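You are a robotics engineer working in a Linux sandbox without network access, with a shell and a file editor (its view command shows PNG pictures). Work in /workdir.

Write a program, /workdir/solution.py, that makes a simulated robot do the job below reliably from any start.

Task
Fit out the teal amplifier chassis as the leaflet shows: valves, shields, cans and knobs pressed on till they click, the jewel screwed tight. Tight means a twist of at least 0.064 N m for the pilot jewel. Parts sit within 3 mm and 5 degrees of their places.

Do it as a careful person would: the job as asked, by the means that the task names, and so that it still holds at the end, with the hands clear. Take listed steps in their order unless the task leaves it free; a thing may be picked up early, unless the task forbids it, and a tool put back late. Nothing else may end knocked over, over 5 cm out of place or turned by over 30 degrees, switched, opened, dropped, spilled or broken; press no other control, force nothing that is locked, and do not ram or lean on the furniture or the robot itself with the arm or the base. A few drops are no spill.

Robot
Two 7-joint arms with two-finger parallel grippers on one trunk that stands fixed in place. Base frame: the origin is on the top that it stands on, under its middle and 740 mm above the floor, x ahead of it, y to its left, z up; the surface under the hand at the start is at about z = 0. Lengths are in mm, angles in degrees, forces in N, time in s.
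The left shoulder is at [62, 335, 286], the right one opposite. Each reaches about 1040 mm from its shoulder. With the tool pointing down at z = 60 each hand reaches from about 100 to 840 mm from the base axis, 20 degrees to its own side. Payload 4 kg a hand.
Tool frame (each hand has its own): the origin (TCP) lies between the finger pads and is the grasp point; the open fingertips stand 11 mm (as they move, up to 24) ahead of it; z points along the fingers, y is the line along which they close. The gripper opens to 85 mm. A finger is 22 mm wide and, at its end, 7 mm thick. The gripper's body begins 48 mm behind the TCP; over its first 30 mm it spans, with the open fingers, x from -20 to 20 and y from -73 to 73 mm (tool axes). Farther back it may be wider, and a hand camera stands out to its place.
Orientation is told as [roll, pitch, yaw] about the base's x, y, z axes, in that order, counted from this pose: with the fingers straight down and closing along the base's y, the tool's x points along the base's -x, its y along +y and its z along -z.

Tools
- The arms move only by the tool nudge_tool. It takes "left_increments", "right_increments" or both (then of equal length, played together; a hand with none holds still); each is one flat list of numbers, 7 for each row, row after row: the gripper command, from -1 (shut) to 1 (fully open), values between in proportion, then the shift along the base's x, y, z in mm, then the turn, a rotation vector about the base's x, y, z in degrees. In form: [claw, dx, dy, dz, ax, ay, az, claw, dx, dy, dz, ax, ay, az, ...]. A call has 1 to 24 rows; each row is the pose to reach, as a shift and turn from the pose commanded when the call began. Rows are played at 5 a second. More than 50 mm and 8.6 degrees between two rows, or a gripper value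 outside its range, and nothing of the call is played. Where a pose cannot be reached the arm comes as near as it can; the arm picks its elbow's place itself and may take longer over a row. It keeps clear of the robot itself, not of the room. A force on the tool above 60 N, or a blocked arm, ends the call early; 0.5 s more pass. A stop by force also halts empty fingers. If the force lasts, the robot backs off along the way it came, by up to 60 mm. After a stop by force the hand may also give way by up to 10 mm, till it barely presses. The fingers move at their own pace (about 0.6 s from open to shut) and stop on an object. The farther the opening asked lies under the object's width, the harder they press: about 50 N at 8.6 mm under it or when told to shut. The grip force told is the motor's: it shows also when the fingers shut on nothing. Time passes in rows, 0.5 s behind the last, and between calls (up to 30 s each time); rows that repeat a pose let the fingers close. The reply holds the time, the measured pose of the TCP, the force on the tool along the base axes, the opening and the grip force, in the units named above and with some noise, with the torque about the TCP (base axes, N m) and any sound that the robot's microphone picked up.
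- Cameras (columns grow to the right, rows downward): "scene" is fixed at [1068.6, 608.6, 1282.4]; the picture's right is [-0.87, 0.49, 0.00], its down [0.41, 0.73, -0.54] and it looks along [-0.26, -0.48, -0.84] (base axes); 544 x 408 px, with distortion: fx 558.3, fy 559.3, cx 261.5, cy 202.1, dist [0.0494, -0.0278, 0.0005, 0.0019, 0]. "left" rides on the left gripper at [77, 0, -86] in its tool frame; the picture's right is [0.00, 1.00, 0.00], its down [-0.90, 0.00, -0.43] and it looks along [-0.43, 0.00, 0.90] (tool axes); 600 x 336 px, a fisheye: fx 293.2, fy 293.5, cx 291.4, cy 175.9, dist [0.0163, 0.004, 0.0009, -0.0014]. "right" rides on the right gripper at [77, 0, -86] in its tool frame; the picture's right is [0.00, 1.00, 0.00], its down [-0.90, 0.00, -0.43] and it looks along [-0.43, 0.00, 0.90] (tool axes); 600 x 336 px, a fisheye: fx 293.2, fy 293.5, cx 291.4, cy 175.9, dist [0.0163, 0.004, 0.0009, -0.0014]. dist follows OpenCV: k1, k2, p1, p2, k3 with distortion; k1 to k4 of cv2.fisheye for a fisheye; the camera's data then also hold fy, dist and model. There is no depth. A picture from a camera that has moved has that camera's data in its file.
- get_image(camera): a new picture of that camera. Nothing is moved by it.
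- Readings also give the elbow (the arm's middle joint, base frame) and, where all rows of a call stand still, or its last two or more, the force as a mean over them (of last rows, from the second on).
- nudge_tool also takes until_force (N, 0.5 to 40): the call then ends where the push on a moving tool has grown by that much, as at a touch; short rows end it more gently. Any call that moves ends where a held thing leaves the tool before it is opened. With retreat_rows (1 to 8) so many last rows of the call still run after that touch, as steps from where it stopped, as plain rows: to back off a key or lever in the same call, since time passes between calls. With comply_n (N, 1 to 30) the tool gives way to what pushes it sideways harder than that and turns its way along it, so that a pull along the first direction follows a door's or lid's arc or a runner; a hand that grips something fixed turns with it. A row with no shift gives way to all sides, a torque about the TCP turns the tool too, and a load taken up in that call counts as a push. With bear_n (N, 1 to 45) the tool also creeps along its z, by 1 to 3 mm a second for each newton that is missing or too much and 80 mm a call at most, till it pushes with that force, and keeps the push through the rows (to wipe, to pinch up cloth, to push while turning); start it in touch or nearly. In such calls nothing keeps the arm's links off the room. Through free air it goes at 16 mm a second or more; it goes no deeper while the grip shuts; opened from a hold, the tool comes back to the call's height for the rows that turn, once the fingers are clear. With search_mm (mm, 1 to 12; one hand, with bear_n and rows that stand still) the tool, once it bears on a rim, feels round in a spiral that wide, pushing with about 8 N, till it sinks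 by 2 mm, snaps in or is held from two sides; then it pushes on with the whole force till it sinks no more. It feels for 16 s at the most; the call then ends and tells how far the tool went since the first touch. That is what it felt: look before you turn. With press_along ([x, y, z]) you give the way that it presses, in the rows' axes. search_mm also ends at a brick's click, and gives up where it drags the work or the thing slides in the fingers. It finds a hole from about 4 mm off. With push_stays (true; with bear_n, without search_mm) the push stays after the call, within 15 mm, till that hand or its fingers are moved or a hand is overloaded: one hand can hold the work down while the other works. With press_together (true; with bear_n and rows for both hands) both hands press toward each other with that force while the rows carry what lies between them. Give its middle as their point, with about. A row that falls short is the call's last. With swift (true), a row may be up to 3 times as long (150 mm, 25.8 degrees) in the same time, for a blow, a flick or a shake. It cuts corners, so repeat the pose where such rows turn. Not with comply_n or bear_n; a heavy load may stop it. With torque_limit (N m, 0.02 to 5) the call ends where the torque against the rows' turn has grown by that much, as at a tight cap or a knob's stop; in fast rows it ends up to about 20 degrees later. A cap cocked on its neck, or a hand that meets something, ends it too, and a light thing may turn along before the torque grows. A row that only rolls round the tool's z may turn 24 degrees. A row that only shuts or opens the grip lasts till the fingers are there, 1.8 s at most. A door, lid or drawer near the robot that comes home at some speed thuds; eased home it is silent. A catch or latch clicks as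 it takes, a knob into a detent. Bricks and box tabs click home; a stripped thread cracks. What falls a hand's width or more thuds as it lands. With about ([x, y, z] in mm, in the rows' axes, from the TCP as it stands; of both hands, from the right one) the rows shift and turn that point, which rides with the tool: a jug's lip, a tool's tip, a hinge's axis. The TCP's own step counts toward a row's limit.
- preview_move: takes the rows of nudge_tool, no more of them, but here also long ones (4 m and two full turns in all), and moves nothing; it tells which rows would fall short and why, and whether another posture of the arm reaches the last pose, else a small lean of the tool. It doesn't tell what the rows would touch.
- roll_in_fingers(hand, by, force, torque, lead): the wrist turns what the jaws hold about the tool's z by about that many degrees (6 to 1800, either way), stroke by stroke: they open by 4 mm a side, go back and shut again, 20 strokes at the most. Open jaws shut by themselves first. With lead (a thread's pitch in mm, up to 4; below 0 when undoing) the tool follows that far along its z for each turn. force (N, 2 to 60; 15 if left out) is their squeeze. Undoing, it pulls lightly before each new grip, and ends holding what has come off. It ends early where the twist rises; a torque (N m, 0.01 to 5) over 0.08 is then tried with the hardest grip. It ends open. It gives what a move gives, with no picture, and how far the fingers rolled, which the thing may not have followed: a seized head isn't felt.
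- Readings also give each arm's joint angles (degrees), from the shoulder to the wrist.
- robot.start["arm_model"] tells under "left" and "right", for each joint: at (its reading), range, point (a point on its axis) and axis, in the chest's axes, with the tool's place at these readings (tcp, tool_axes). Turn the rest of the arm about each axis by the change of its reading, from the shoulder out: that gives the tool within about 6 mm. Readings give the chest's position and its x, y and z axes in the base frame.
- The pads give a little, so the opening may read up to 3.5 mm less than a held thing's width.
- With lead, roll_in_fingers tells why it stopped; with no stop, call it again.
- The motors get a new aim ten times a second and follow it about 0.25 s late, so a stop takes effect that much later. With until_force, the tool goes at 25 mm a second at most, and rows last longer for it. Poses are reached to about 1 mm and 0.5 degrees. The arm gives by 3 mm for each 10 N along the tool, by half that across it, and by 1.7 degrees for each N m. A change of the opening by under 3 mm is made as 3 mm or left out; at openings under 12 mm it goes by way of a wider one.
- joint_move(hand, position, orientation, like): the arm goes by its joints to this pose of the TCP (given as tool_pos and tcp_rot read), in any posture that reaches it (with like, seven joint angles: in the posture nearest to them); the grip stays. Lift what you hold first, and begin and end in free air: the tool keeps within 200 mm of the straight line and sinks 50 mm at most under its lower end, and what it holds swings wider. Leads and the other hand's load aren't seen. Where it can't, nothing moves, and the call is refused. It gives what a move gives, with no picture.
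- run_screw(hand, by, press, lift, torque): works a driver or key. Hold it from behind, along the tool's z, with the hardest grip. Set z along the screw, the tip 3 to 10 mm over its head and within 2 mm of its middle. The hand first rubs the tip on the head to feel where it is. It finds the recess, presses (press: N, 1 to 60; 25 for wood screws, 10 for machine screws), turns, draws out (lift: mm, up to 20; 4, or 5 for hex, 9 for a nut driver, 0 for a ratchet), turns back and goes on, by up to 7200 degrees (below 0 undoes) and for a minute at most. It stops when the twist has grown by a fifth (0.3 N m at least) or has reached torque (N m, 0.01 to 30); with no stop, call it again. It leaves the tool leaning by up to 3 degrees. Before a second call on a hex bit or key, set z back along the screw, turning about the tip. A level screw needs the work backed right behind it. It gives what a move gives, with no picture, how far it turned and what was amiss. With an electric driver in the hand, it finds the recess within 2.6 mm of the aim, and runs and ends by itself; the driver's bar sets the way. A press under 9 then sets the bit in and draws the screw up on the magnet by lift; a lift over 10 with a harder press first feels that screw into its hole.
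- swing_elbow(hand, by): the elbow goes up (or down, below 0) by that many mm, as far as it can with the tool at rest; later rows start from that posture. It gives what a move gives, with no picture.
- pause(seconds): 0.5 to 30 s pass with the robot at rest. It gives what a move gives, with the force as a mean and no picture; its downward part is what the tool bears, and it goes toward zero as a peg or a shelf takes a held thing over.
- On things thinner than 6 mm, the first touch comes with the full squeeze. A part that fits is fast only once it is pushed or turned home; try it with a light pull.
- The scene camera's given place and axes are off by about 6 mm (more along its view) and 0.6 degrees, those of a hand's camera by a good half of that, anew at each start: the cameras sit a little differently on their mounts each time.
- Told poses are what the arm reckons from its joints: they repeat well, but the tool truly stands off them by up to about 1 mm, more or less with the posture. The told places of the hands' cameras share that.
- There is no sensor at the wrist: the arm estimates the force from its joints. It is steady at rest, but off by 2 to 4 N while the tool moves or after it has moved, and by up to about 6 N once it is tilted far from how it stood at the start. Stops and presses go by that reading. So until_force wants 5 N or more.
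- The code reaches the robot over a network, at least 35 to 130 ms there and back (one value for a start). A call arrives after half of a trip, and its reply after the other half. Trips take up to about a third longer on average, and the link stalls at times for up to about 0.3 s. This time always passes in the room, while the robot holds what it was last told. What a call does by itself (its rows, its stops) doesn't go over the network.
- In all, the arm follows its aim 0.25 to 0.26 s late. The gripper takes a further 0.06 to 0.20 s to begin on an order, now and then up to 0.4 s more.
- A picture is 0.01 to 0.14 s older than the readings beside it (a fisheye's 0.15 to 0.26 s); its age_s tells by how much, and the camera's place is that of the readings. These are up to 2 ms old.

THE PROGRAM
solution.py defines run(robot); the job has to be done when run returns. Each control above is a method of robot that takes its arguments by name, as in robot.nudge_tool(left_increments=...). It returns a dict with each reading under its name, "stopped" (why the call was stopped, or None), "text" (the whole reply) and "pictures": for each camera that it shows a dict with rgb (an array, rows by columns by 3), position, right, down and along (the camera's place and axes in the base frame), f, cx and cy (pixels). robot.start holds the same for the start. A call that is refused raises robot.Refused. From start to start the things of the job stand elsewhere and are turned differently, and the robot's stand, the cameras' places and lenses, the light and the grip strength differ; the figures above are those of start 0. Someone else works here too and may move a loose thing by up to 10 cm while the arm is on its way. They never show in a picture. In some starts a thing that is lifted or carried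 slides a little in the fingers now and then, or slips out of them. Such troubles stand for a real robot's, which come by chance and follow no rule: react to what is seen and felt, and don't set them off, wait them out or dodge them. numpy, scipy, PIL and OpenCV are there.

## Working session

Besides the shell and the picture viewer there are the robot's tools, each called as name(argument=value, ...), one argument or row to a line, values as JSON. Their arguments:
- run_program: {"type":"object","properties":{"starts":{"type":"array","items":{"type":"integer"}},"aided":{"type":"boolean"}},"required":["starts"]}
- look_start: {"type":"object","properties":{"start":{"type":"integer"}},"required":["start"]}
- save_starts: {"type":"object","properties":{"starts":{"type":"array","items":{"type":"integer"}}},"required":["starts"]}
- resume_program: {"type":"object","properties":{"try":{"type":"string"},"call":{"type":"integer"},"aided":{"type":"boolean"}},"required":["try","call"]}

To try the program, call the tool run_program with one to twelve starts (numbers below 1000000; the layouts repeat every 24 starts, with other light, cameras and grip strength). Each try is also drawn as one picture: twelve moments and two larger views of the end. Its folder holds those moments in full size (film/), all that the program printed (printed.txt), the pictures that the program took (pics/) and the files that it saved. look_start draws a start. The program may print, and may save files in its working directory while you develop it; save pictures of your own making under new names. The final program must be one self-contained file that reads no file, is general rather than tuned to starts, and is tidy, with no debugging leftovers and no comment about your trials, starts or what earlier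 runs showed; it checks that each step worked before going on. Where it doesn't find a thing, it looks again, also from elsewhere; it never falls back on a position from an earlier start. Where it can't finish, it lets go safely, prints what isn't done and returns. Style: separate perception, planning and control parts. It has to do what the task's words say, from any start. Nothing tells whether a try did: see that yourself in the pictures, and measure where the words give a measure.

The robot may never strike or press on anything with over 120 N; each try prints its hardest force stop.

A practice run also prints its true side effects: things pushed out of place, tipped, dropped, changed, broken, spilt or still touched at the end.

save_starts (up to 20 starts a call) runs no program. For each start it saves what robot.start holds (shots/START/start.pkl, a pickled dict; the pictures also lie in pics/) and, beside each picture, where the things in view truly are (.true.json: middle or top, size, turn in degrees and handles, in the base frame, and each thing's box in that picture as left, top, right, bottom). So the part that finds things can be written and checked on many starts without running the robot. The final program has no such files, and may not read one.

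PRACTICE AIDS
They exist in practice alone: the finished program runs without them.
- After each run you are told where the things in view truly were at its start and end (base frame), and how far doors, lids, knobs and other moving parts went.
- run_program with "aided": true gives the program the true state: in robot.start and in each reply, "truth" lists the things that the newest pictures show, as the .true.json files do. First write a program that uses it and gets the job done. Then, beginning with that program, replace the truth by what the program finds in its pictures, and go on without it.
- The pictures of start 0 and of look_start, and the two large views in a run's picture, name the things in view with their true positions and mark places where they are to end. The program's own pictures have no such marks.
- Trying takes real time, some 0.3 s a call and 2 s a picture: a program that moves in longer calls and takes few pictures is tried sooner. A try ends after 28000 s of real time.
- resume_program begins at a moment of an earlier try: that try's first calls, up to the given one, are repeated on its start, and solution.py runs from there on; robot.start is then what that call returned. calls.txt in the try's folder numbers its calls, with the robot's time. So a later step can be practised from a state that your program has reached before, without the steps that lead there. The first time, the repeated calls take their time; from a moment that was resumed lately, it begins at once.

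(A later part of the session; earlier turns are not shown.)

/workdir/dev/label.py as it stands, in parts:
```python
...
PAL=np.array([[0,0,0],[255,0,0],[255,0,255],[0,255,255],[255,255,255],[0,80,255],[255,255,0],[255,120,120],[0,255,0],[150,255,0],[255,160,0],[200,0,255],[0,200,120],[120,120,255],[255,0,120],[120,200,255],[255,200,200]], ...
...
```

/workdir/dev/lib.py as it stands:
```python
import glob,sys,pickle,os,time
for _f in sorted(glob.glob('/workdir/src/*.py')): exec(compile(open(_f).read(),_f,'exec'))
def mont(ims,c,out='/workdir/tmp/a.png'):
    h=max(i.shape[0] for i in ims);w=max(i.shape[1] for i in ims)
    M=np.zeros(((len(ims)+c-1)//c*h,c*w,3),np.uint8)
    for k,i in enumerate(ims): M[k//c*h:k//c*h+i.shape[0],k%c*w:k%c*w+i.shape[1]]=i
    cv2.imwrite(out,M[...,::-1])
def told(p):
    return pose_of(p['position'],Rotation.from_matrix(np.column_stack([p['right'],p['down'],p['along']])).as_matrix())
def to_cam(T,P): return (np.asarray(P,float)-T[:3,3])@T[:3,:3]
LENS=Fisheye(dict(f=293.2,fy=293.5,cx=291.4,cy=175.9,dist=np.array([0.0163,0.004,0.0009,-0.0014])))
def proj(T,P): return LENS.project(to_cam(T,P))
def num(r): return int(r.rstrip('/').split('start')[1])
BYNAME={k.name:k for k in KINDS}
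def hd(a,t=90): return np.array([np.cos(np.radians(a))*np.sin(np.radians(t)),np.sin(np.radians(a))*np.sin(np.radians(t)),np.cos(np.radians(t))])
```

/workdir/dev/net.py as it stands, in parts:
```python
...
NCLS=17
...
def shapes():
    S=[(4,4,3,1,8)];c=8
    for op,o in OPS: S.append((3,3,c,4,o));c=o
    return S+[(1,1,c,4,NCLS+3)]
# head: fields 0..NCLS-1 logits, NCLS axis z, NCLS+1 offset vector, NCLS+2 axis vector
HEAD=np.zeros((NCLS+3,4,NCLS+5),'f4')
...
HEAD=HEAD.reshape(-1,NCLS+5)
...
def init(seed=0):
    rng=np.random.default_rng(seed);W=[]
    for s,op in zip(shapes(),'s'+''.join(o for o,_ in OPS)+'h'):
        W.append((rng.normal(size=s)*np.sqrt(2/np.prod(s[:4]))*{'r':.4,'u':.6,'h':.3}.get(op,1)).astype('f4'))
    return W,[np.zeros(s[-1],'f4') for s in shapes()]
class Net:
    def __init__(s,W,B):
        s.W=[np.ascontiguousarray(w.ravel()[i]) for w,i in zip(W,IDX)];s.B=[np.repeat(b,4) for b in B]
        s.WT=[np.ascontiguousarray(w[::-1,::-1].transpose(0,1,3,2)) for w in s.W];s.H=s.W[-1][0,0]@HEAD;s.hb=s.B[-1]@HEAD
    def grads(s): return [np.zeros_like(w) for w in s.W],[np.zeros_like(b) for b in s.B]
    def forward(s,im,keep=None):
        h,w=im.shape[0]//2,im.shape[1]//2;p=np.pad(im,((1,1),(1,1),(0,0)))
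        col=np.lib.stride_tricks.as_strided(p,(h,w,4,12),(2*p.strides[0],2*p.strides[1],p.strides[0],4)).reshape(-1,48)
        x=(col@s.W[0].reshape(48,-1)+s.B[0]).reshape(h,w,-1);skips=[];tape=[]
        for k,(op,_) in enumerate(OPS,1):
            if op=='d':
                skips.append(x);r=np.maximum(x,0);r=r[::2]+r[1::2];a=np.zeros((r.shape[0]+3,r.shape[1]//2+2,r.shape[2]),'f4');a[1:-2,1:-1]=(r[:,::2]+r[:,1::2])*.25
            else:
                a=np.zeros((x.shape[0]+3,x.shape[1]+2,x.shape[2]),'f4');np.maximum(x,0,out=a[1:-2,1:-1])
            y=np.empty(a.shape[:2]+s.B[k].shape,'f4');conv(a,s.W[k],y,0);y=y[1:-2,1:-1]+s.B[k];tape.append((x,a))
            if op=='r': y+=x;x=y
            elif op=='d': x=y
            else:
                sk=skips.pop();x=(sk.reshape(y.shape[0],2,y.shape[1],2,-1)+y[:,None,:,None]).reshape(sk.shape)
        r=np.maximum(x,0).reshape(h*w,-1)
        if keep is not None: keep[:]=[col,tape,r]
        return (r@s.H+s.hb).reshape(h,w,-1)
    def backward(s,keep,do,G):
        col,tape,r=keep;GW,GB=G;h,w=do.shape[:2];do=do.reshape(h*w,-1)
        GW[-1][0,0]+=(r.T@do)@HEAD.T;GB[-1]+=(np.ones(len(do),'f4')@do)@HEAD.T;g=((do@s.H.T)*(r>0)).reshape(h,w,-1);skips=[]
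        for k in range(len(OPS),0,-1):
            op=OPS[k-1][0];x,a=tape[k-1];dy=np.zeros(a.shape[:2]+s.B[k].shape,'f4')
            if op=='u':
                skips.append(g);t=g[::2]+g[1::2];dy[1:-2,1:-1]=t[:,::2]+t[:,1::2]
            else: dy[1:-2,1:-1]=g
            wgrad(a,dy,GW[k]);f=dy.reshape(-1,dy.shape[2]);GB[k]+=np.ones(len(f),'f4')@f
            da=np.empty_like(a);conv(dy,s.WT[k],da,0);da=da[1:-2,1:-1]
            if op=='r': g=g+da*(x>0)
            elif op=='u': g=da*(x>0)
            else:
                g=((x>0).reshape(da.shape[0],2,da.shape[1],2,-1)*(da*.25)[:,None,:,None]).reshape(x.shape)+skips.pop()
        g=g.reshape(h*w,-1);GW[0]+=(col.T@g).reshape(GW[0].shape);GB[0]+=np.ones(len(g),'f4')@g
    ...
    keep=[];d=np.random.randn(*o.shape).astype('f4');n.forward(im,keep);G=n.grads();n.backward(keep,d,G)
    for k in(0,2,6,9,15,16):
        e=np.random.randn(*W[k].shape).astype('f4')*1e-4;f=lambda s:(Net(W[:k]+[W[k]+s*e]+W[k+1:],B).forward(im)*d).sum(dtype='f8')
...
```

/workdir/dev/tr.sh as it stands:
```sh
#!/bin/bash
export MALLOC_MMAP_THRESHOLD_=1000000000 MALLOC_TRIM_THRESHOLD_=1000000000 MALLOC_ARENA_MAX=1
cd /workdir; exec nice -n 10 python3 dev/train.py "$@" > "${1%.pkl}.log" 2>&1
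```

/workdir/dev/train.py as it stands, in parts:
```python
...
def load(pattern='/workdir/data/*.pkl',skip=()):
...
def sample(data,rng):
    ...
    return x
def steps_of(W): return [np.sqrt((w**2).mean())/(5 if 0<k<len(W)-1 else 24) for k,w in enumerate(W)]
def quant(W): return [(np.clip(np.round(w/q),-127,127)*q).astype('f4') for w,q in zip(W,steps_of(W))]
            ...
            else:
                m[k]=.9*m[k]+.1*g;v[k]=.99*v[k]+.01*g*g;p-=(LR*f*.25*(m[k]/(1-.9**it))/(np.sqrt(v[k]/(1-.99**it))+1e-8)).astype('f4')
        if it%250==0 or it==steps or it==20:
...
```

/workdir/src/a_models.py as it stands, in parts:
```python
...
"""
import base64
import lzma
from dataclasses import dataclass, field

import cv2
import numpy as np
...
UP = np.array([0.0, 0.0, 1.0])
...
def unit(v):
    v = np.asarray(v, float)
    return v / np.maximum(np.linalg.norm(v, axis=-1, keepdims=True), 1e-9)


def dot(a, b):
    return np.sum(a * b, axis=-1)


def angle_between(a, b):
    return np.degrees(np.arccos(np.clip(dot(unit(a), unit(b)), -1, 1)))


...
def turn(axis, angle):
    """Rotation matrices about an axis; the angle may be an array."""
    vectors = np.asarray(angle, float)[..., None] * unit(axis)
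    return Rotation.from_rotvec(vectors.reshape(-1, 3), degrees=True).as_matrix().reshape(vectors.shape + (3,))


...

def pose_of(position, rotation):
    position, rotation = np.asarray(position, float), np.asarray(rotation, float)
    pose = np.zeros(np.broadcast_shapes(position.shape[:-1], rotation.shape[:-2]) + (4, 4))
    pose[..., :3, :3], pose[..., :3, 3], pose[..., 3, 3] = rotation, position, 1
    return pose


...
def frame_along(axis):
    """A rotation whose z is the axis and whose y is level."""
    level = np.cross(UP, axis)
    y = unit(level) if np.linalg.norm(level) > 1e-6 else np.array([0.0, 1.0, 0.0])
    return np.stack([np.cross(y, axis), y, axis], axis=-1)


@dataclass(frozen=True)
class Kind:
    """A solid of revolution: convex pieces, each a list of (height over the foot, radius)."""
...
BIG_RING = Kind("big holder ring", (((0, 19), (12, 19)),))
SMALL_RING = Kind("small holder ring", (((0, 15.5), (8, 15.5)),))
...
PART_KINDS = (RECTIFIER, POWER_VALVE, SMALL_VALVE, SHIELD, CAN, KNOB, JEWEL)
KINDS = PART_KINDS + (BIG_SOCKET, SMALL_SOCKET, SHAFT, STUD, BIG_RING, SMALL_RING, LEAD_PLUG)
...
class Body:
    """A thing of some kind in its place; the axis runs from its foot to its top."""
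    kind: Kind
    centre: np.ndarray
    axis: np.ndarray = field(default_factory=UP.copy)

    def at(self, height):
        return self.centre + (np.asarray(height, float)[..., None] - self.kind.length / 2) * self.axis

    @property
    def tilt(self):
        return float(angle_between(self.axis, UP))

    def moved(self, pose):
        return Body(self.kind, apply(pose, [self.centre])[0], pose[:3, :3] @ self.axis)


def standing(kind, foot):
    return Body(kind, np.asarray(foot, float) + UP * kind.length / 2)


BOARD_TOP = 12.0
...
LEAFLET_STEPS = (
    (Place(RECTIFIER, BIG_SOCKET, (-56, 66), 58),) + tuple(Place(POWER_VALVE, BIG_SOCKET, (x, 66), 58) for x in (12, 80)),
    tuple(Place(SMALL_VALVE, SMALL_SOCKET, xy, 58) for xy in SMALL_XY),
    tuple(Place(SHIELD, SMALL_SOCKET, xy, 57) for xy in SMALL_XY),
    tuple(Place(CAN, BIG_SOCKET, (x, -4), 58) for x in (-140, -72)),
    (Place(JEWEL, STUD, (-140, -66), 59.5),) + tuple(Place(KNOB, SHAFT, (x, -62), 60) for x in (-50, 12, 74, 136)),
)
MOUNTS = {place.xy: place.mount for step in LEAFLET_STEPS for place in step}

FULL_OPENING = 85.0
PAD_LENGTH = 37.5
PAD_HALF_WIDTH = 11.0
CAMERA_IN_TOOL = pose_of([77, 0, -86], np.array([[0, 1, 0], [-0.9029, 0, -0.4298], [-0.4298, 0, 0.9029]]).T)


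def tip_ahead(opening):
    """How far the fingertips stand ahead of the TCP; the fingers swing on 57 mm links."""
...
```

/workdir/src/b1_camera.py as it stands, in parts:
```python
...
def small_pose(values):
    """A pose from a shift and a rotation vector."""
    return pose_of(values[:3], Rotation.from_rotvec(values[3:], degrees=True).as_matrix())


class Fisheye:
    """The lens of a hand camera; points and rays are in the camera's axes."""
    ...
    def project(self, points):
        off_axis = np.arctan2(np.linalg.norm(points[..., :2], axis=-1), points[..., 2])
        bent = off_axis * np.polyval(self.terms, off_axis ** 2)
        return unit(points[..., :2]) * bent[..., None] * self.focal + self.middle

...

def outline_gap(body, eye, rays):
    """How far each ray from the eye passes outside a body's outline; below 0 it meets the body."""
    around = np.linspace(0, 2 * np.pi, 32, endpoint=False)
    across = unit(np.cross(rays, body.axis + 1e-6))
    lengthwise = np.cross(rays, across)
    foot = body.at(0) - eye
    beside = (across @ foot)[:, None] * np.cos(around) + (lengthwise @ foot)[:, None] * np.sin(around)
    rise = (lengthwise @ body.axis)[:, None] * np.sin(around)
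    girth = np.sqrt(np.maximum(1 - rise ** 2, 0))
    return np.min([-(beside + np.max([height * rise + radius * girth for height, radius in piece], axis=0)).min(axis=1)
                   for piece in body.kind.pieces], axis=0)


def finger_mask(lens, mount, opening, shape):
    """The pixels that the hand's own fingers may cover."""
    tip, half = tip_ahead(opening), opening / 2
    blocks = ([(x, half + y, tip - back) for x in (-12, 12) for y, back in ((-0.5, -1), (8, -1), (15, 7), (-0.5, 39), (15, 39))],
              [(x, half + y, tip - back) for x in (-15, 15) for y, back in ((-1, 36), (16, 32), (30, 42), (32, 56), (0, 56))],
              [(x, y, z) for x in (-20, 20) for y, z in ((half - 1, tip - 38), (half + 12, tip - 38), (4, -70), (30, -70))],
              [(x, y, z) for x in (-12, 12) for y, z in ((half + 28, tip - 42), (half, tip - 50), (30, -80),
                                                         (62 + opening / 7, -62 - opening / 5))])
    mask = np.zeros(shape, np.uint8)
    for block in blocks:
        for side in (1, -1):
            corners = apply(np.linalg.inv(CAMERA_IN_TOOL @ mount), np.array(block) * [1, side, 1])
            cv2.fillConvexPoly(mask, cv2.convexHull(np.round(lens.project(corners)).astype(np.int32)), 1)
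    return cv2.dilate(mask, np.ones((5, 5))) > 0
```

View /workdir/tmp/a.png

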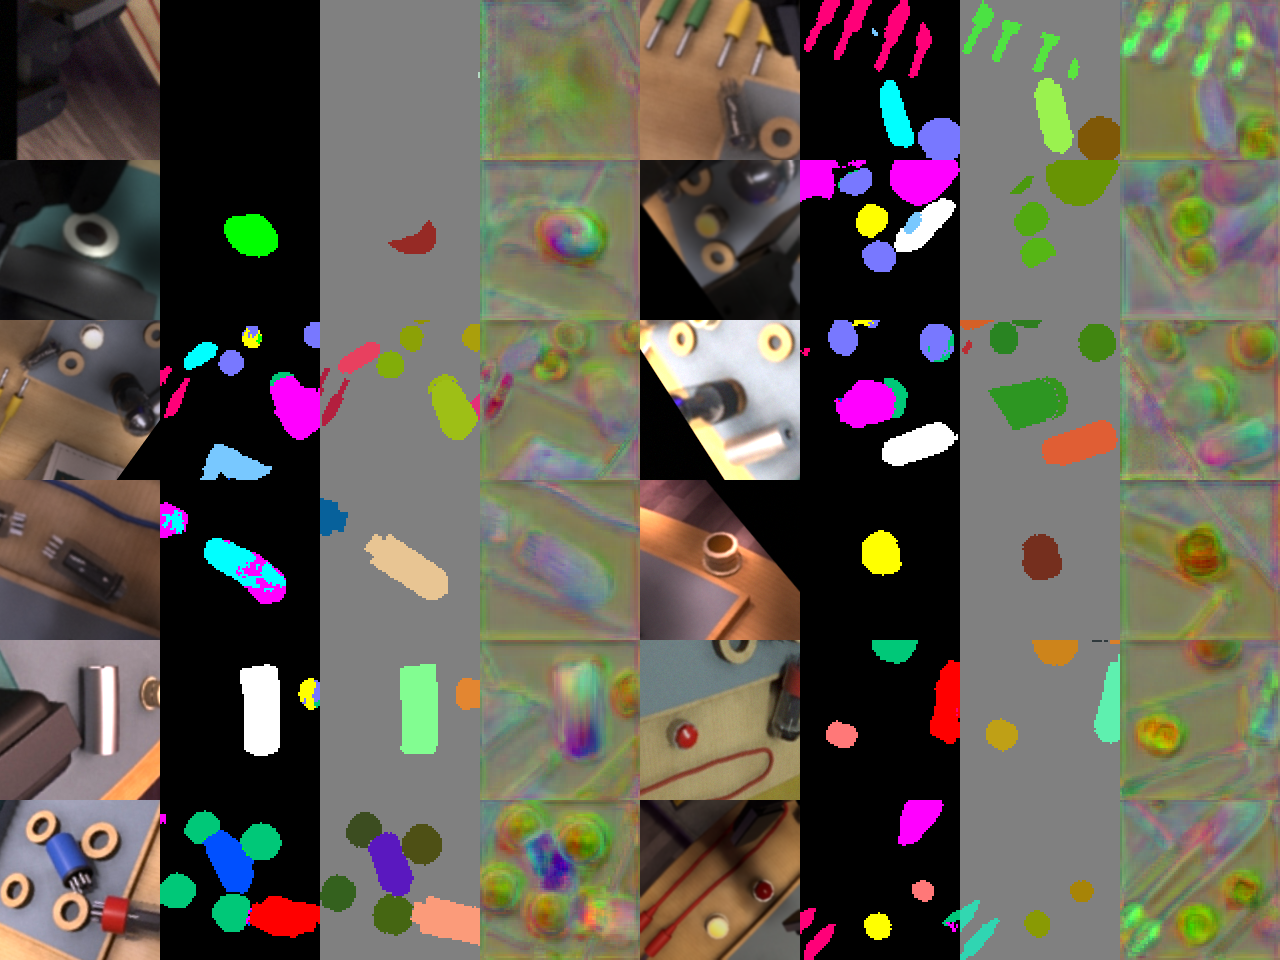

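```bash
cd /workdir && sleep 300; cat nets/n2.log; cat > tmp/ev2.py <<'E'
import sys;sys.path.insert(0,'/workdir/dev')
from train import *
from label import PAL,mont
data=load('/workdir/data/01*_start5.pkl');rng=np.random.default_rng(1);W,B=pickle.load(open(sys.argv[1],'rb'));net=Net(W,B);ims=[]
for i in range(8):
    im,C,valid,fg,tgt,wr,ha=sample(data,rng);o=net.forward(im);f=o.reshape(-1,o.shape[-1])
    rgb=((im/4+.6)**2*255).astype('u1');big=lambda a:cv2.resize(a.reshape(80,80,3),None,fx=2,fy=2,interpolation=0)
    A=np.full((6400,3),128,'u1');A[fg,:2]=(tgt[:,1:3]*60+128).clip(0,255);P=A.copy();P[fg,:2]=(f[fg,NCLS+1:NCLS+3]*60+128).clip(0,255)
    ims.append(np.hstack([rgb,big(A),big(P)]))
mont(ims,3)
E
python3 tmp/ev2.py nets/n2.pkl
```

```text
865 12638
20 7 ce 0.6740 off 7.81 axis 0.899
250 86 ce 0.7195 off 8.06 axis 0.908
500 170 ce 0.8318 off 8.15 axis 0.909
750 252 ce 0.8149 off 7.99 axis 0.898
1000 338 ce 0.7923 off 7.77 axis 0.883
1250 428 ce 0.7835 off 7.83 axis 0.876
1500 521 ce 0.7725 off 7.71 axis 0.869
1750 608 ce 0.7440 off 7.51 axis 0.857
2000 691 ce 0.7489 off 7.59 axis 0.842
```

View /workdir/tmp/a.png

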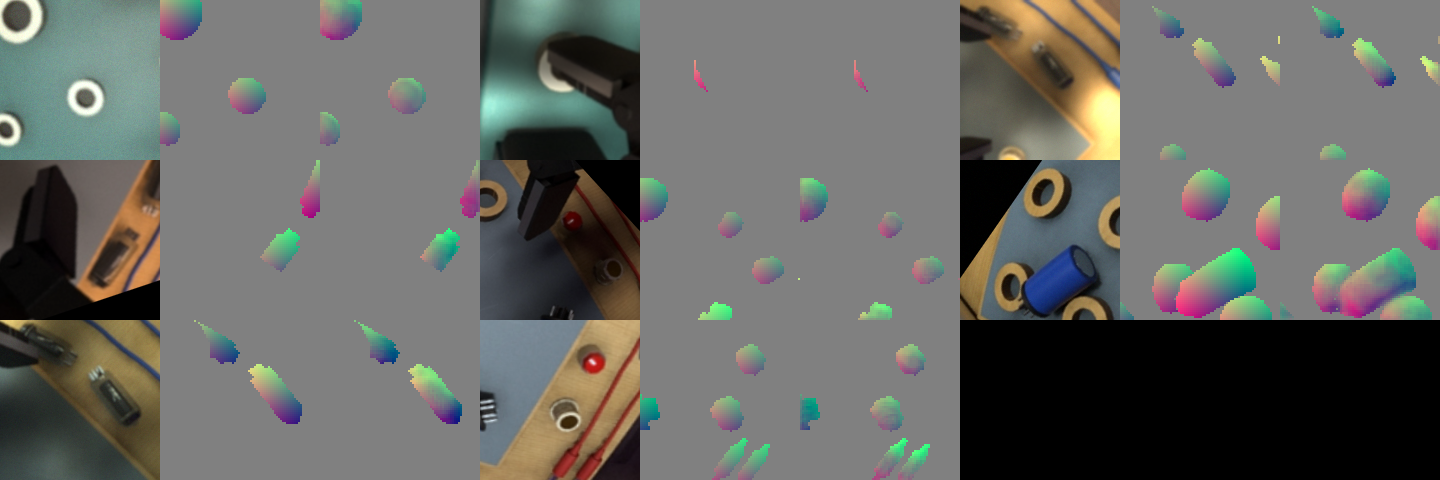

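```bash
cd /workdir && pkill -f train.py; cp nets/n2.pkl nets/n2b.pkl; SKIP="start5.pkl start17.pkl" nohup dev/tr.sh nets/n3.pkl 5000 nets/n2b.pkl 0.005 >/dev/null 2>&1 &
sleep 400; cat /workdir/nets/n3.log
```

```text
865 12638
20 7 ce 0.6940 off 7.03 axis 0.825
250 82 ce 0.5264 off 6.54 axis 0.776
500 168 ce 0.5502 off 6.30 axis 0.736
750 257 ce 0.5198 off 5.99 axis 0.712
1000 349 ce 0.5273 off 5.88 axis 0.692
```

```bash
cd /workdir && pkill -f train.py; cat nets/n3.log | tail -2; python3 - <<'E'
s=open('dev/net.py').read()
s=s.replace("    return S+[(1,1,c,4,NCLS+3)]","    return S+[(1,1,c,4,NCLS+3) for c in(20,16,12,8)]")
s=s.replace("+'h'):","+'hhhh'):")
s=s.replace("s.H=s.W[-1][0,0]@HEAD;s.hb=s.B[-1]@HEAD","s.H=[w[0,0]@HEAD for w in s.W[-4:]];s.hb=s.B[-1]@HEAD")
s=s.replace("skips=[];tape=[]","skips=[];tape=[];out=0;R=[]")
s=s.replace("""            else:
                sk=skips.pop();""","""            else:
                r=a[1:-2,1:-1].reshape(-1,a.shape[2]);out=cv2.resize(out+(r@s.H[len(R)]).reshape(y.shape[:2]+(-1,)),None,fx=2,fy=2);R.append(r)
                sk=skips.pop();""")
s=s.replace("keep[:]=[col,tape,r]","keep[:]=[col,tape,r,R]").replace("return (r@s.H+s.hb).reshape(h,w,-1)","return (r@s.H[3]+s.hb).reshape(h,w,-1)+out")
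s=s.replace("col,tape,r=keep;GW,GB=G;h,w=do.shape[:2];","col,tape,r,R=keep;GW,GB=G;h,w=do.shape[:2];dout=do;lv=3;")
s=s.replace("do@s.H.T","do@s.H[3].T")
s=s.replace("            elif op=='u': g=da*(x>0)","""            elif op=='u':
                lv-=1;dout=down(down(dout).transpose(1,0,2)).transpose(1,0,2);f=dout.reshape(-1,dout.shape[2])
                GW[lv-4][0,0]+=(R[lv].T@f)@HEAD.T;g=(da+(f@s.H[lv].T).reshape(da.shape))*(x>0)""")
s=s.replace("class Net:","""def down(g):
    e,o=g[::2],g[1::2];t=(e+o)*3;t[1:]+=o[:-1];t[0]+=e[0];t[:-1]+=e[1:];t[-1]+=o[-1];return t*np.float32(.25)
class Net:""")
s=s.replace("for k in(0,2,6,9,15,16)","for k in(0,2,6,9,15,16,17,19)")
open('dev/net.py','w').write(s)
s=open('dev/train.py').read()
s=s.replace("0<k<len(W)-1","0<k<len(W)-4").replace("LR*f*.25*","LR*f*.5*")
open('dev/train.py','w').write(s)
import sys;sys.path.insert(0,'dev')
from net import *
import pickle
W,B=pickle.load(open('nets/n3.pkl','rb'));W0,B0=init()
pickle.dump((W[:-1]+[w*.05 for w in W0[-4:-1]]+W[-1:],B[:-1]+B0[-4:-1]+B[-1:]),open('nets/n3b.pkl','wb'))
E
python3 dev/net.py;  SKIP="start5.pkl start17.pkl" nohup dev/tr.sh nets/n4.pkl 7000 nets/n3b.pkl 0.005 >/dev/null 2>&1 &
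sleep 450; cat /workdir/nets/n4.log
```

```text
750 257 ce 0.5198 off 5.99 axis 0.712
1000 349 ce 0.5273 off 5.88 axis 0.692
113152
8.34465e-07 vec [-0.23417233 -0.8786897 ] [-0.87868977  0.23417214]
0 0.0035085932317997504 0.003488128
2 -0.06358514226008083 -0.06399658
6 -0.008975541616678129 -0.009730406
9 0.1838216530918544 0.18430944
15 0.01791062496147333 0.017512862
16 -0.031001062817949787 -0.03100273
17 -0.03772800229648965 -0.03772696
19 -0.06548982575463924 -0.06548968
865 12638
20 7 ce 0.4866 off 5.44 axis 0.672
250 87 ce 0.4627 off 5.65 axis 0.674
500 178 ce 0.5279 off 5.70 axis 0.653
750 277 ce 0.5023 off 5.55 axis 0.642
1000 381 ce 0.4993 off 5.51 axis 0.626
```

```bash
cd /workdir && python3 - <<'E'
s=open('src/b1_camera.py').read()
a=s.index('def outline_gap');b=s.index('def finger_mask')
s=s[:a]+s[b:]
open('src/b1_camera.py','w').write(s)
s=open('src/a_models.py').read()
s=s.replace("MOUNTS = {place.xy: place.mount for step in LEAFLET_STEPS for place in step}\n",'''MOUNTS = {place.xy: place.mount for step in LEAFLET_STEPS for place in step}

# The board in its own frame: half its size, the table's edges round it and the rings that it carries.
BOARD_HALF = (158.0, 379.0, 6.0)
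TABLE_FRONT, TABLE_SIDE = 198.0, 488.0
BOARD_RINGS = [standing(BIG_RING if y < 0 or (x, y) == (-115, 260) else SMALL_RING, (x, y, BOARD_TOP))
               for x in (-115, -40) for y in (-335, -260, 260, 335)]
LEAFLET_HALF, LEAFLET_LEAN = (2.0, 211.0, 148.5), 28.0
''')
s=s.replace('''def standing(kind, foot):''','''def level_pose(x, y, yaw):
    return pose_of(np.stack(np.broadcast_arrays(x, y, 0.0), axis=-1), turn(UP, yaw))


def standing(kind, foot):''')
s=s.replace("@dataclass(frozen=True)\nclass Kind","@dataclass(frozen=True, eq=False)\nclass Kind")
s=s.replace("import base64\nimport lzma\n","import base64\nimport functools\nimport itertools\nimport lzma\n")
open('src/a_models.py','w').write(s)
E
cat > src/b2_network.py <<'E'


# The network is a small U-net. A layer adds to its input ("same"), halves the picture ("down") or
# doubles it ("up"), and has so many filters, each of which is used in four quarter turns.
LAYERS = (("same", 8), ("down", 12), ("same", 12), ("down", 16), ("same", 16), ("down", 20), ("same", 20), ("same", 20),
          ("up", 16), ("same", 16), ("up", 12), ("same", 12), ("up", 8), ("same", 8), ("same", 8))
CLASSES = ("background",) + KINDS + ("leaflet", "cloth")


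@functools.cache
def network_filters():
    """The filters and biases: of the first layer, of LAYERS, and of the four outputs from coarse to fine."""
    widths = [8] + [width for _, width in LAYERS]
    shapes = [(4, 4, 3, 1, 8)] + [(3, 3, a, 4, b) for a, b in itertools.pairwise(widths)]
    shapes += [(1, 1, width, 4, len(CLASSES) + 3) for width in (20, 16, 12, 8)]
    data, offset, filters = lzma.decompress(base64.b85decode("".join(WEIGHTS.split()))), 0, []
    for shape in shapes:
        numbers = np.frombuffer(data, "<f4", 1 + shape[-1], offset)
        steps = np.frombuffer(data, np.int8, int(np.prod(shape)), offset + numbers.nbytes)
        offset += numbers.nbytes + steps.nbytes
        copies = [np.rot90(np.roll(steps.reshape(shape) * numbers[0], k, 3), k) for k in range(4)]
        filters.append((np.stack(copies, axis=-1).reshape(*shape[:2], -1, 4 * shape[-1]), np.repeat(numbers[1:], 4)))
    return filters


def convolve(maps, weights, bias, stride=1):
    padded = np.pad(maps, ((1, 1), (1, 1), (0, 0)))
    rows, columns = maps.shape[:2]
    result = np.tile(bias, (rows // stride, columns // stride, 1))
    for i, j in np.ndindex(weights.shape[:2]):
        result += padded[i:i + rows:stride, j:j + columns:stride] @ weights[i, j]
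    return result


def segment(rgb):
    """For each cell of 2 x 2 pixels: the chance of each class, the way to its thing's middle and that thing's axis."""
    filters = network_filters()
    outputs = iter(filters[-4:])
    maps, skipped, total = convolve((np.sqrt(rgb / np.float32(255)) - 0.6) * 4, *filters[0], stride=2), [], 0
    for (step, _), layer in zip(LAYERS, filters[1:]):
        active = np.maximum(maps, 0)
        if step == "same":
            maps = maps + convolve(active, *layer)
        elif step == "down":
            skipped.append(maps)
            maps = convolve(cv2.resize(active, None, fx=0.5, fy=0.5), *layer)
        else:
            total = cv2.resize(total + active @ next(outputs)[0][0, 0], None, fx=2, fy=2)
            maps = skipped.pop() + convolve(active, *layer).repeat(2, axis=0).repeat(2, axis=1)
    weights, bias = next(outputs)
    total = (total + np.maximum(maps, 0) @ weights[0, 0] + bias).reshape(*maps.shape[:2], -1, 4)
    levels = total[..., :-2, :].mean(axis=-1)
    arrows = (total[..., -2:, [0, 3]] - total[..., -2:, [2, 1]]) / 2
    odds = np.exp(levels[..., :-1] - levels[..., :-1].max(axis=-1, keepdims=True))
    return odds / odds.sum(axis=-1, keepdims=True), arrows[..., 0, :] * 8, np.dstack([arrows[..., 1, :], levels[..., -1]])
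E
cat > src/b3_view.py <<'E'


PIXELS_PER_MM = 1.5


@dataclass(eq=False)
class Camera:
    """A hand camera. The mount is its true pose in its told one."""
    mount: np.ndarray = field(default_factory=lambda: np.eye(4))


@dataclass(eq=False)
class Sighting:
    """A thing in one view: its cells by kind, the ray to its middle and its axis (short where unsure)."""
    view: "View"
    cells: np.ndarray
    local_ray: np.ndarray
    local_axis: np.ndarray

    @property
    def kind(self):
        return KINDS[int(np.argmax(self.cells))]

    @property
    def ray(self):
        return self.view.pose[:3, :3] @ self.local_ray

    @property
    def axis(self):
        return self.view.pose[:3, :3] @ self.local_axis

    def at_height(self, z):
        return self.view.eye + self.ray * (z - self.view.eye[2]) / min(self.ray[2], -0.01)


class View:
    """What the network finds in a hand camera's picture of things that lie at about some distance."""

    def __init__(self, picture, camera, opening, distance):
        self.camera, self.lens = camera, Fisheye(picture)
        axes = np.column_stack([picture["right"], picture["down"], picture["along"]])
        self.told = pose_of(picture["position"], Rotation.from_matrix(axes).as_matrix())
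        rgb = np.ascontiguousarray(picture["rgb"])
        scale = min(PIXELS_PER_MM * distance / picture["f"], 1.4)
        size = [16 * round(pixels * scale / 16) for pixels in rgb.shape[1::-1]]
        self.chance, to_middle, axes = segment(cv2.resize(rgb, size, interpolation=cv2.INTER_AREA if scale < 0.9 else cv2.INTER_LINEAR))
        self.cell = 2 * np.divide(rgb.shape[1::-1], size)
        hidden = finger_mask(self.lens, camera.mount, opening, rgb.shape[:2]) | (cv2.blur(rgb, (5, 5)).max(axis=-1) < 3)
        self.clear = cv2.resize(hidden.astype(np.float32), self.chance.shape[1::-1], interpolation=cv2.INTER_AREA) == 0
        self.clear[[0, -1]] = self.clear[:, [0, -1]] = False
        cells = np.dstack(np.indices(self.clear.shape)[::-1])
        self.part_chance = self.chance[..., 1:1 + len(PART_KINDS)].sum(axis=-1)
        fixture_chance = self.chance[..., 1:1 + len(KINDS)].sum(axis=-1) - self.part_chance
        self.sightings, self.outlines = [], {}
        for loose, chance, usable in ((True, self.part_chance, self.clear),
                                      (False, fixture_chance, self.clear & (self.part_chance < 0.3))):
            inside = usable & (chance > 0.5)
            self.sightings += self._group((cells + to_middle)[inside], self.chance[inside], axes[inside])
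            self.outlines[loose] = self._trace(chance, usable, cells, cells + to_middle)

    @property
    def pose(self):
        return self.told @ self.camera.mount

    @property
    def eye(self):
        return self.pose[:3, 3]

    def _rays(self, cells):
        return self.lens.rays((cells + 0.5) * self.cell - 0.5)

    def _group(self, votes, chances, axes):
        """Things are where many cells agree on a middle."""
        margin = 12
        heap = np.zeros(np.add(self.clear.shape, 2 * margin), np.float32)
        np.add.at(heap, tuple(np.clip(np.round(votes[:, ::-1]).astype(int) + margin, 0, np.subtract(heap.shape, 1)).T), 1)
        heap = cv2.GaussianBlur(heap, (0, 0), 2)
        peaks = np.argwhere((heap == cv2.dilate(heap, np.ones((9, 9)))) & (heap > 0.35))[:, ::-1] - margin
        if not len(peaks):
            return []
        distances = np.linalg.norm(votes[:, None] - peaks, axis=-1)
        sightings = []
        for k in range(len(peaks)):
            members = (distances.argmin(axis=1) == k) & (distances[:, k] < 7)
            if members.sum() >= 12:
                ray = self._rays(np.median(votes[members], axis=0))
                to_ray = turn(np.cross(UP, ray), angle_between(UP, ray))
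                sightings.append(Sighting(self, chances[members, 1:1 + len(KINDS)].sum(axis=0), ray,
                                          to_ray @ axes[members].mean(axis=0)))
        return sightings

    def _trace(self, chance, usable, cells, votes):
        """Rays to where the chance passes one half, and to the middle of the thing that each point belongs to."""
        points, middles = [], []
        for a, b in itertools.permutations((slice(1, None), slice(None, -1))):
            for inner, outer in ((a, b), ((slice(None), a), (slice(None), b))):
                edge = usable[inner] & usable[outer] & (chance[inner] > 0.5) & (chance[outer] <= 0.5)
                share = (chance[inner][edge] - 0.5) / (chance[inner][edge] - chance[outer][edge])
                points.append(cells[inner][edge] + share[:, None] * (cells[outer][edge] - cells[inner][edge]))
                middles.append(votes[inner][edge])
        return self._rays(np.concatenate(points)), self._rays(np.concatenate(middles))

    def sample(self, values, points):
        """A map's values where points appear, and whether each point is in the picture's clear part."""
        pixels = self.lens.project((np.asarray(points) - self.eye) @ self.pose[:3, :3])
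        cells = np.clip((pixels + 0.5) / self.cell, 0, np.subtract(self.clear.shape[::-1], 1)).astype(int)
        return values[cells[..., 1], cells[..., 0]], self.clear[cells[..., 1], cells[..., 0]]

    def outline_near(self, body, reach, most=70):
        """Rays (camera axes) of the outline points that belong to a body and lie within reach of its outline."""
        rays, middles = self.outlines[body.kind in PART_KINDS]
        local = body.moved(np.linalg.inv(self.pose))
        rays = rays[np.linalg.norm(middles * np.linalg.norm(local.centre) - local.centre, axis=1)
                    < reach + 6 + body.kind.length / 6]
        rays = rays[abs(outline_gap(local, np.zeros(3), rays)) < reach]
        return rays[np.linspace(0, len(rays) - 1, min(len(rays), most)).astype(int)]


def outline_gap(body, eyes, rays):
    """How far each ray passes outside a body's outline; below 0 it meets the body."""
    around = np.linspace(0, 2 * np.pi, 32, endpoint=False)
    across = unit(np.cross(rays, body.axis + 1e-6))
    lengthwise = np.cross(rays, across)
    foot = body.at(0) - eyes
    beside = dot(across, foot)[:, None] * np.cos(around) + dot(lengthwise, foot)[:, None] * np.sin(around)
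    rise = (lengthwise @ body.axis)[:, None] * np.sin(around)
    girth = np.sqrt(np.maximum(1 - rise ** 2, 0))
    extents = [functools.reduce(np.maximum, (height * rise + radius * girth for height, radius in piece))
               for piece in body.kind.pieces]
    return np.min([-(beside + extent).min(axis=1) for extent in extents], axis=0)
E
cat > src/b4_fit.py <<'E'


def fit_outlines(build, spread, views, reaches=(6, 2.5)):
    """Fit the values, from zero, for which the bodies of build(values) match the outlines in the views.

    The spread tells how far each value is expected to be from zero. Returns the values and
    the number of outline points that they explain.
    """
    values, explained = np.zeros(len(spread)), 0
    for reach in reaches:
        traced = [[view.outline_near(body, reach) for view in views] for body in build(values)]
        count = sum(len(rays) for per_view in traced for rays in per_view)

        def misfit(trial):
            bodies, poses = build(trial), [view.pose for view in views]
            gaps = [outline_gap(body, np.repeat([pose[:3, 3] for pose in poses], [len(rays) for rays in per_view], axis=0),
                                np.concatenate([rays @ pose[:3, :3].T for rays, pose in zip(per_view, poses)]))
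                    for body, per_view in zip(bodies, traced)]
            gaps = np.concatenate(gaps) / (reach / 5)
            return np.concatenate([np.sign(gaps) * np.sqrt(np.log1p(gaps ** 2)) * reach / 5, trial / spread])

        if count < 8:
            return values, 0
        result = least_squares(misfit, values, x_scale=spread, ftol=1e-3, max_nfev=12, method="lm" if False else "trf")
        values, explained = result.x, int(np.sum(abs(result.fun[:count]) < 0.7))
    build(values)
    return values, explained


def fit_body(body, views, spread=(6, 6, 6, 20, 20), **options):
    """A body fitted to its outlines, and the number of points that it explains."""
    frame = frame_along(body.axis)

    def build(values):
        return [Body(body.kind, body.centre + values[:3], unit(frame @ [*np.radians(values[3:]), 1]))]

    values, explained = fit_outlines(build, np.array(spread, float), views, **options)
    return build(values)[0], explained


def meeting_point(sightings):
    """The point nearest to the sightings' rays, and its largest distance from one of them."""
    across = np.array([np.eye(3) - np.outer(s.ray, s.ray) for s in sightings])
    eyes = np.array([s.view.eye for s in sightings])
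    point = np.linalg.lstsq(across.sum(axis=0), np.einsum("nij,nj->i", across, eyes), rcond=None)[0]
    return point, np.linalg.norm(np.einsum("nij,nj->ni", across, point - eyes), axis=1).max()


def match_sightings(sightings):
    """Group the sightings of one thing from different views, the best borne out groups first."""
    eyes, rays = np.array([s.view.eye for s in sightings]), np.array([s.ray for s in sightings])
    shares = unit([s.cells for s in sightings])
    groups = []
    for i, j in itertools.combinations(range(len(sightings)), 2):
        if shares[i] @ shares[j] < 0.4 or sightings[i].view is sightings[j].view or angle_between(rays[i], rays[j]) < 10:
            continue
        point, miss = meeting_point([sightings[i], sightings[j]])
        if miss < 5 and 0 < point[2] < 125:
            misses = np.linalg.norm(np.cross(point - eyes, rays), axis=1)
            near = [k for k in np.argsort(-misses) if misses[k] < 8 and shares[k] @ (shares[i] + shares[j]) > 0.6]
            group = list({sightings[k].view: k for k in near}.values())
            groups.append((np.sum(1 - misses[group] / 12) - max(point[2] - 35, 0) / 200, group))
    free, result = set(range(len(sightings))), []
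    for _, group in sorted(groups, reverse=True):
        if len(group) > 1 and free.issuperset(group):
            free -= set(group)
            result.append([sightings[k] for k in group])
    return result, [sightings[k] for k in free]


def body_from(group, views):
    """The body that a group of sightings shows; its `sureness` tells how clear it is which end is its foot."""
    kind = KINDS[int(np.argmax(sum(s.cells for s in group)))]
    centre, voted = meeting_point(group)[0], sum(s.axis for s in group)
    start = Body(kind, centre, unit(voted))
    if np.linalg.norm(voted) < 0.75 * len(group):
        trials = [start] + [Body(kind, centre, turn(UP, yaw)[:, 0]) for yaw in range(0, 180, 20)]
        start = max(trials, key=lambda trial: sum(len(view.outline_near(trial, 2.5, 1000)) for view in views))
    body, explained = fit_body(start, views)
    if body.axis @ voted < 0:
        body, explained = fit_body(Body(kind, body.centre, -body.axis), views)
    body.sureness, body.evidence = float(body.axis @ voted), explained
    return body


def find_layout(template, views):
    """The level pose in which most of a template's bodies are sighted, and how many of them are."""
    heights = {body.kind: body.centre[2] for body in template}
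    sightings = [s for view in views for s in view.sightings if s.kind in heights and s.ray[2] < -0.45]
    if len(sightings) < 2:
        return None, 0
    points = np.array([s.at_height(heights[s.kind])[:2] for s in sightings])
    own = np.array([body.centre[:2] for body in template])
    alike = np.array([[s.kind is body.kind for body in template] for s in sightings])
    best = (0, None, None)
    for yaw in range(0, 360, 2):
        origins = (points[:, None] - own @ turn(UP, yaw)[:2, :2].T)[alike]
        support = np.maximum(1 - np.sum((origins[:, None] - origins) ** 2, axis=-1) / 14 ** 2, 0)
        k = np.argmax(support.sum(axis=1))
        if support[k].sum() > best[0]:
            best = (support[k].sum(), level_pose(*np.average(origins, 0, support[k]), yaw), support[k] > 0)
    return best[1], len(set(np.nonzero(alike)[1][best[2]]))


def fit_layout(pose, template, views, cameras=(), reaches=(8, 4, 2)):
    """Refine a template's level pose and, with it, the mounts of some cameras. Also returns the points explained."""
    mounts = [camera.mount for camera in cameras]

    def build(values):
        for k, camera in enumerate(cameras):
            camera.mount = mounts[k] @ small_pose(values[3 + 6 * k:9 + 6 * k])
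        return [body.moved(pose @ level_pose(*values[:3])) for body in template]

    values, explained = fit_outlines(build, np.array([5, 5, 2] + [4, 4, 4, 0.6, 0.6, 0.6] * len(cameras)), views, reaches)
    return pose @ level_pose(*values[:3]), explained
E
sed -i 's/, method="lm" if False else "trf")/)/' src/b4_fit.py
python3 - <<'E'
s=open('/workdir/src/a_models.py').read()
s=s.replace("    axis: np.ndarray = field(default_factory=UP.copy)\n","    axis: np.ndarray = field(default_factory=UP.copy)\n    sureness: float = 0.0\n    evidence: int = 0\n")
open('/workdir/src/a_models.py','w').write(s)
E
cat > dev/export.py <<'E'
"""export.py net.pkl -> src/z_weights.py"""
import sys,pickle,lzma,base64,numpy as np
W,B=pickle.load(open(sys.argv[1],'rb'));fine=len(sys.argv)>2;data=b''
for k,(w,b) in enumerate(zip(W,B)):
    q=np.sqrt((w**2).mean())/(5 if 0<k<len(W)-4 else 24)
    u=np.unique(np.abs(w));d=np.diff(u)
    if len(u)<130: q=d.min()
    elif fine: q=np.abs(w).max()/127
    data+=np.r_[q,b].astype('<f4').tobytes()+np.clip(np.round(w/q),-127,127).astype('i1').tobytes()
t=base64.b85encode(lzma.compress(data,filters=[dict(id=lzma.FILTER_LZMA2,lc=0,lp=0,pb=0,preset=9)])).decode()
open('/workdir/src/z_weights.py','w').write('\n\n# The network\'s weights in steps of a size per layer, packed by LZMA and written in base 85.\nWEIGHTS = """\n'+'\n'.join(t[i:i+120] for i in range(0,len(t),120))+'\n"""\n');print(len(t))
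E
cat nets/n4.log
```

```text
865 12638
20 7 ce 0.4866 off 5.44 axis 0.672
250 87 ce 0.4627 off 5.65 axis 0.674
500 178 ce 0.5279 off 5.70 axis 0.653
750 277 ce 0.5023 off 5.55 axis 0.642
1000 381 ce 0.4993 off 5.51 axis 0.626
1250 479 ce 0.4986 off 5.52 axis 0.619
```

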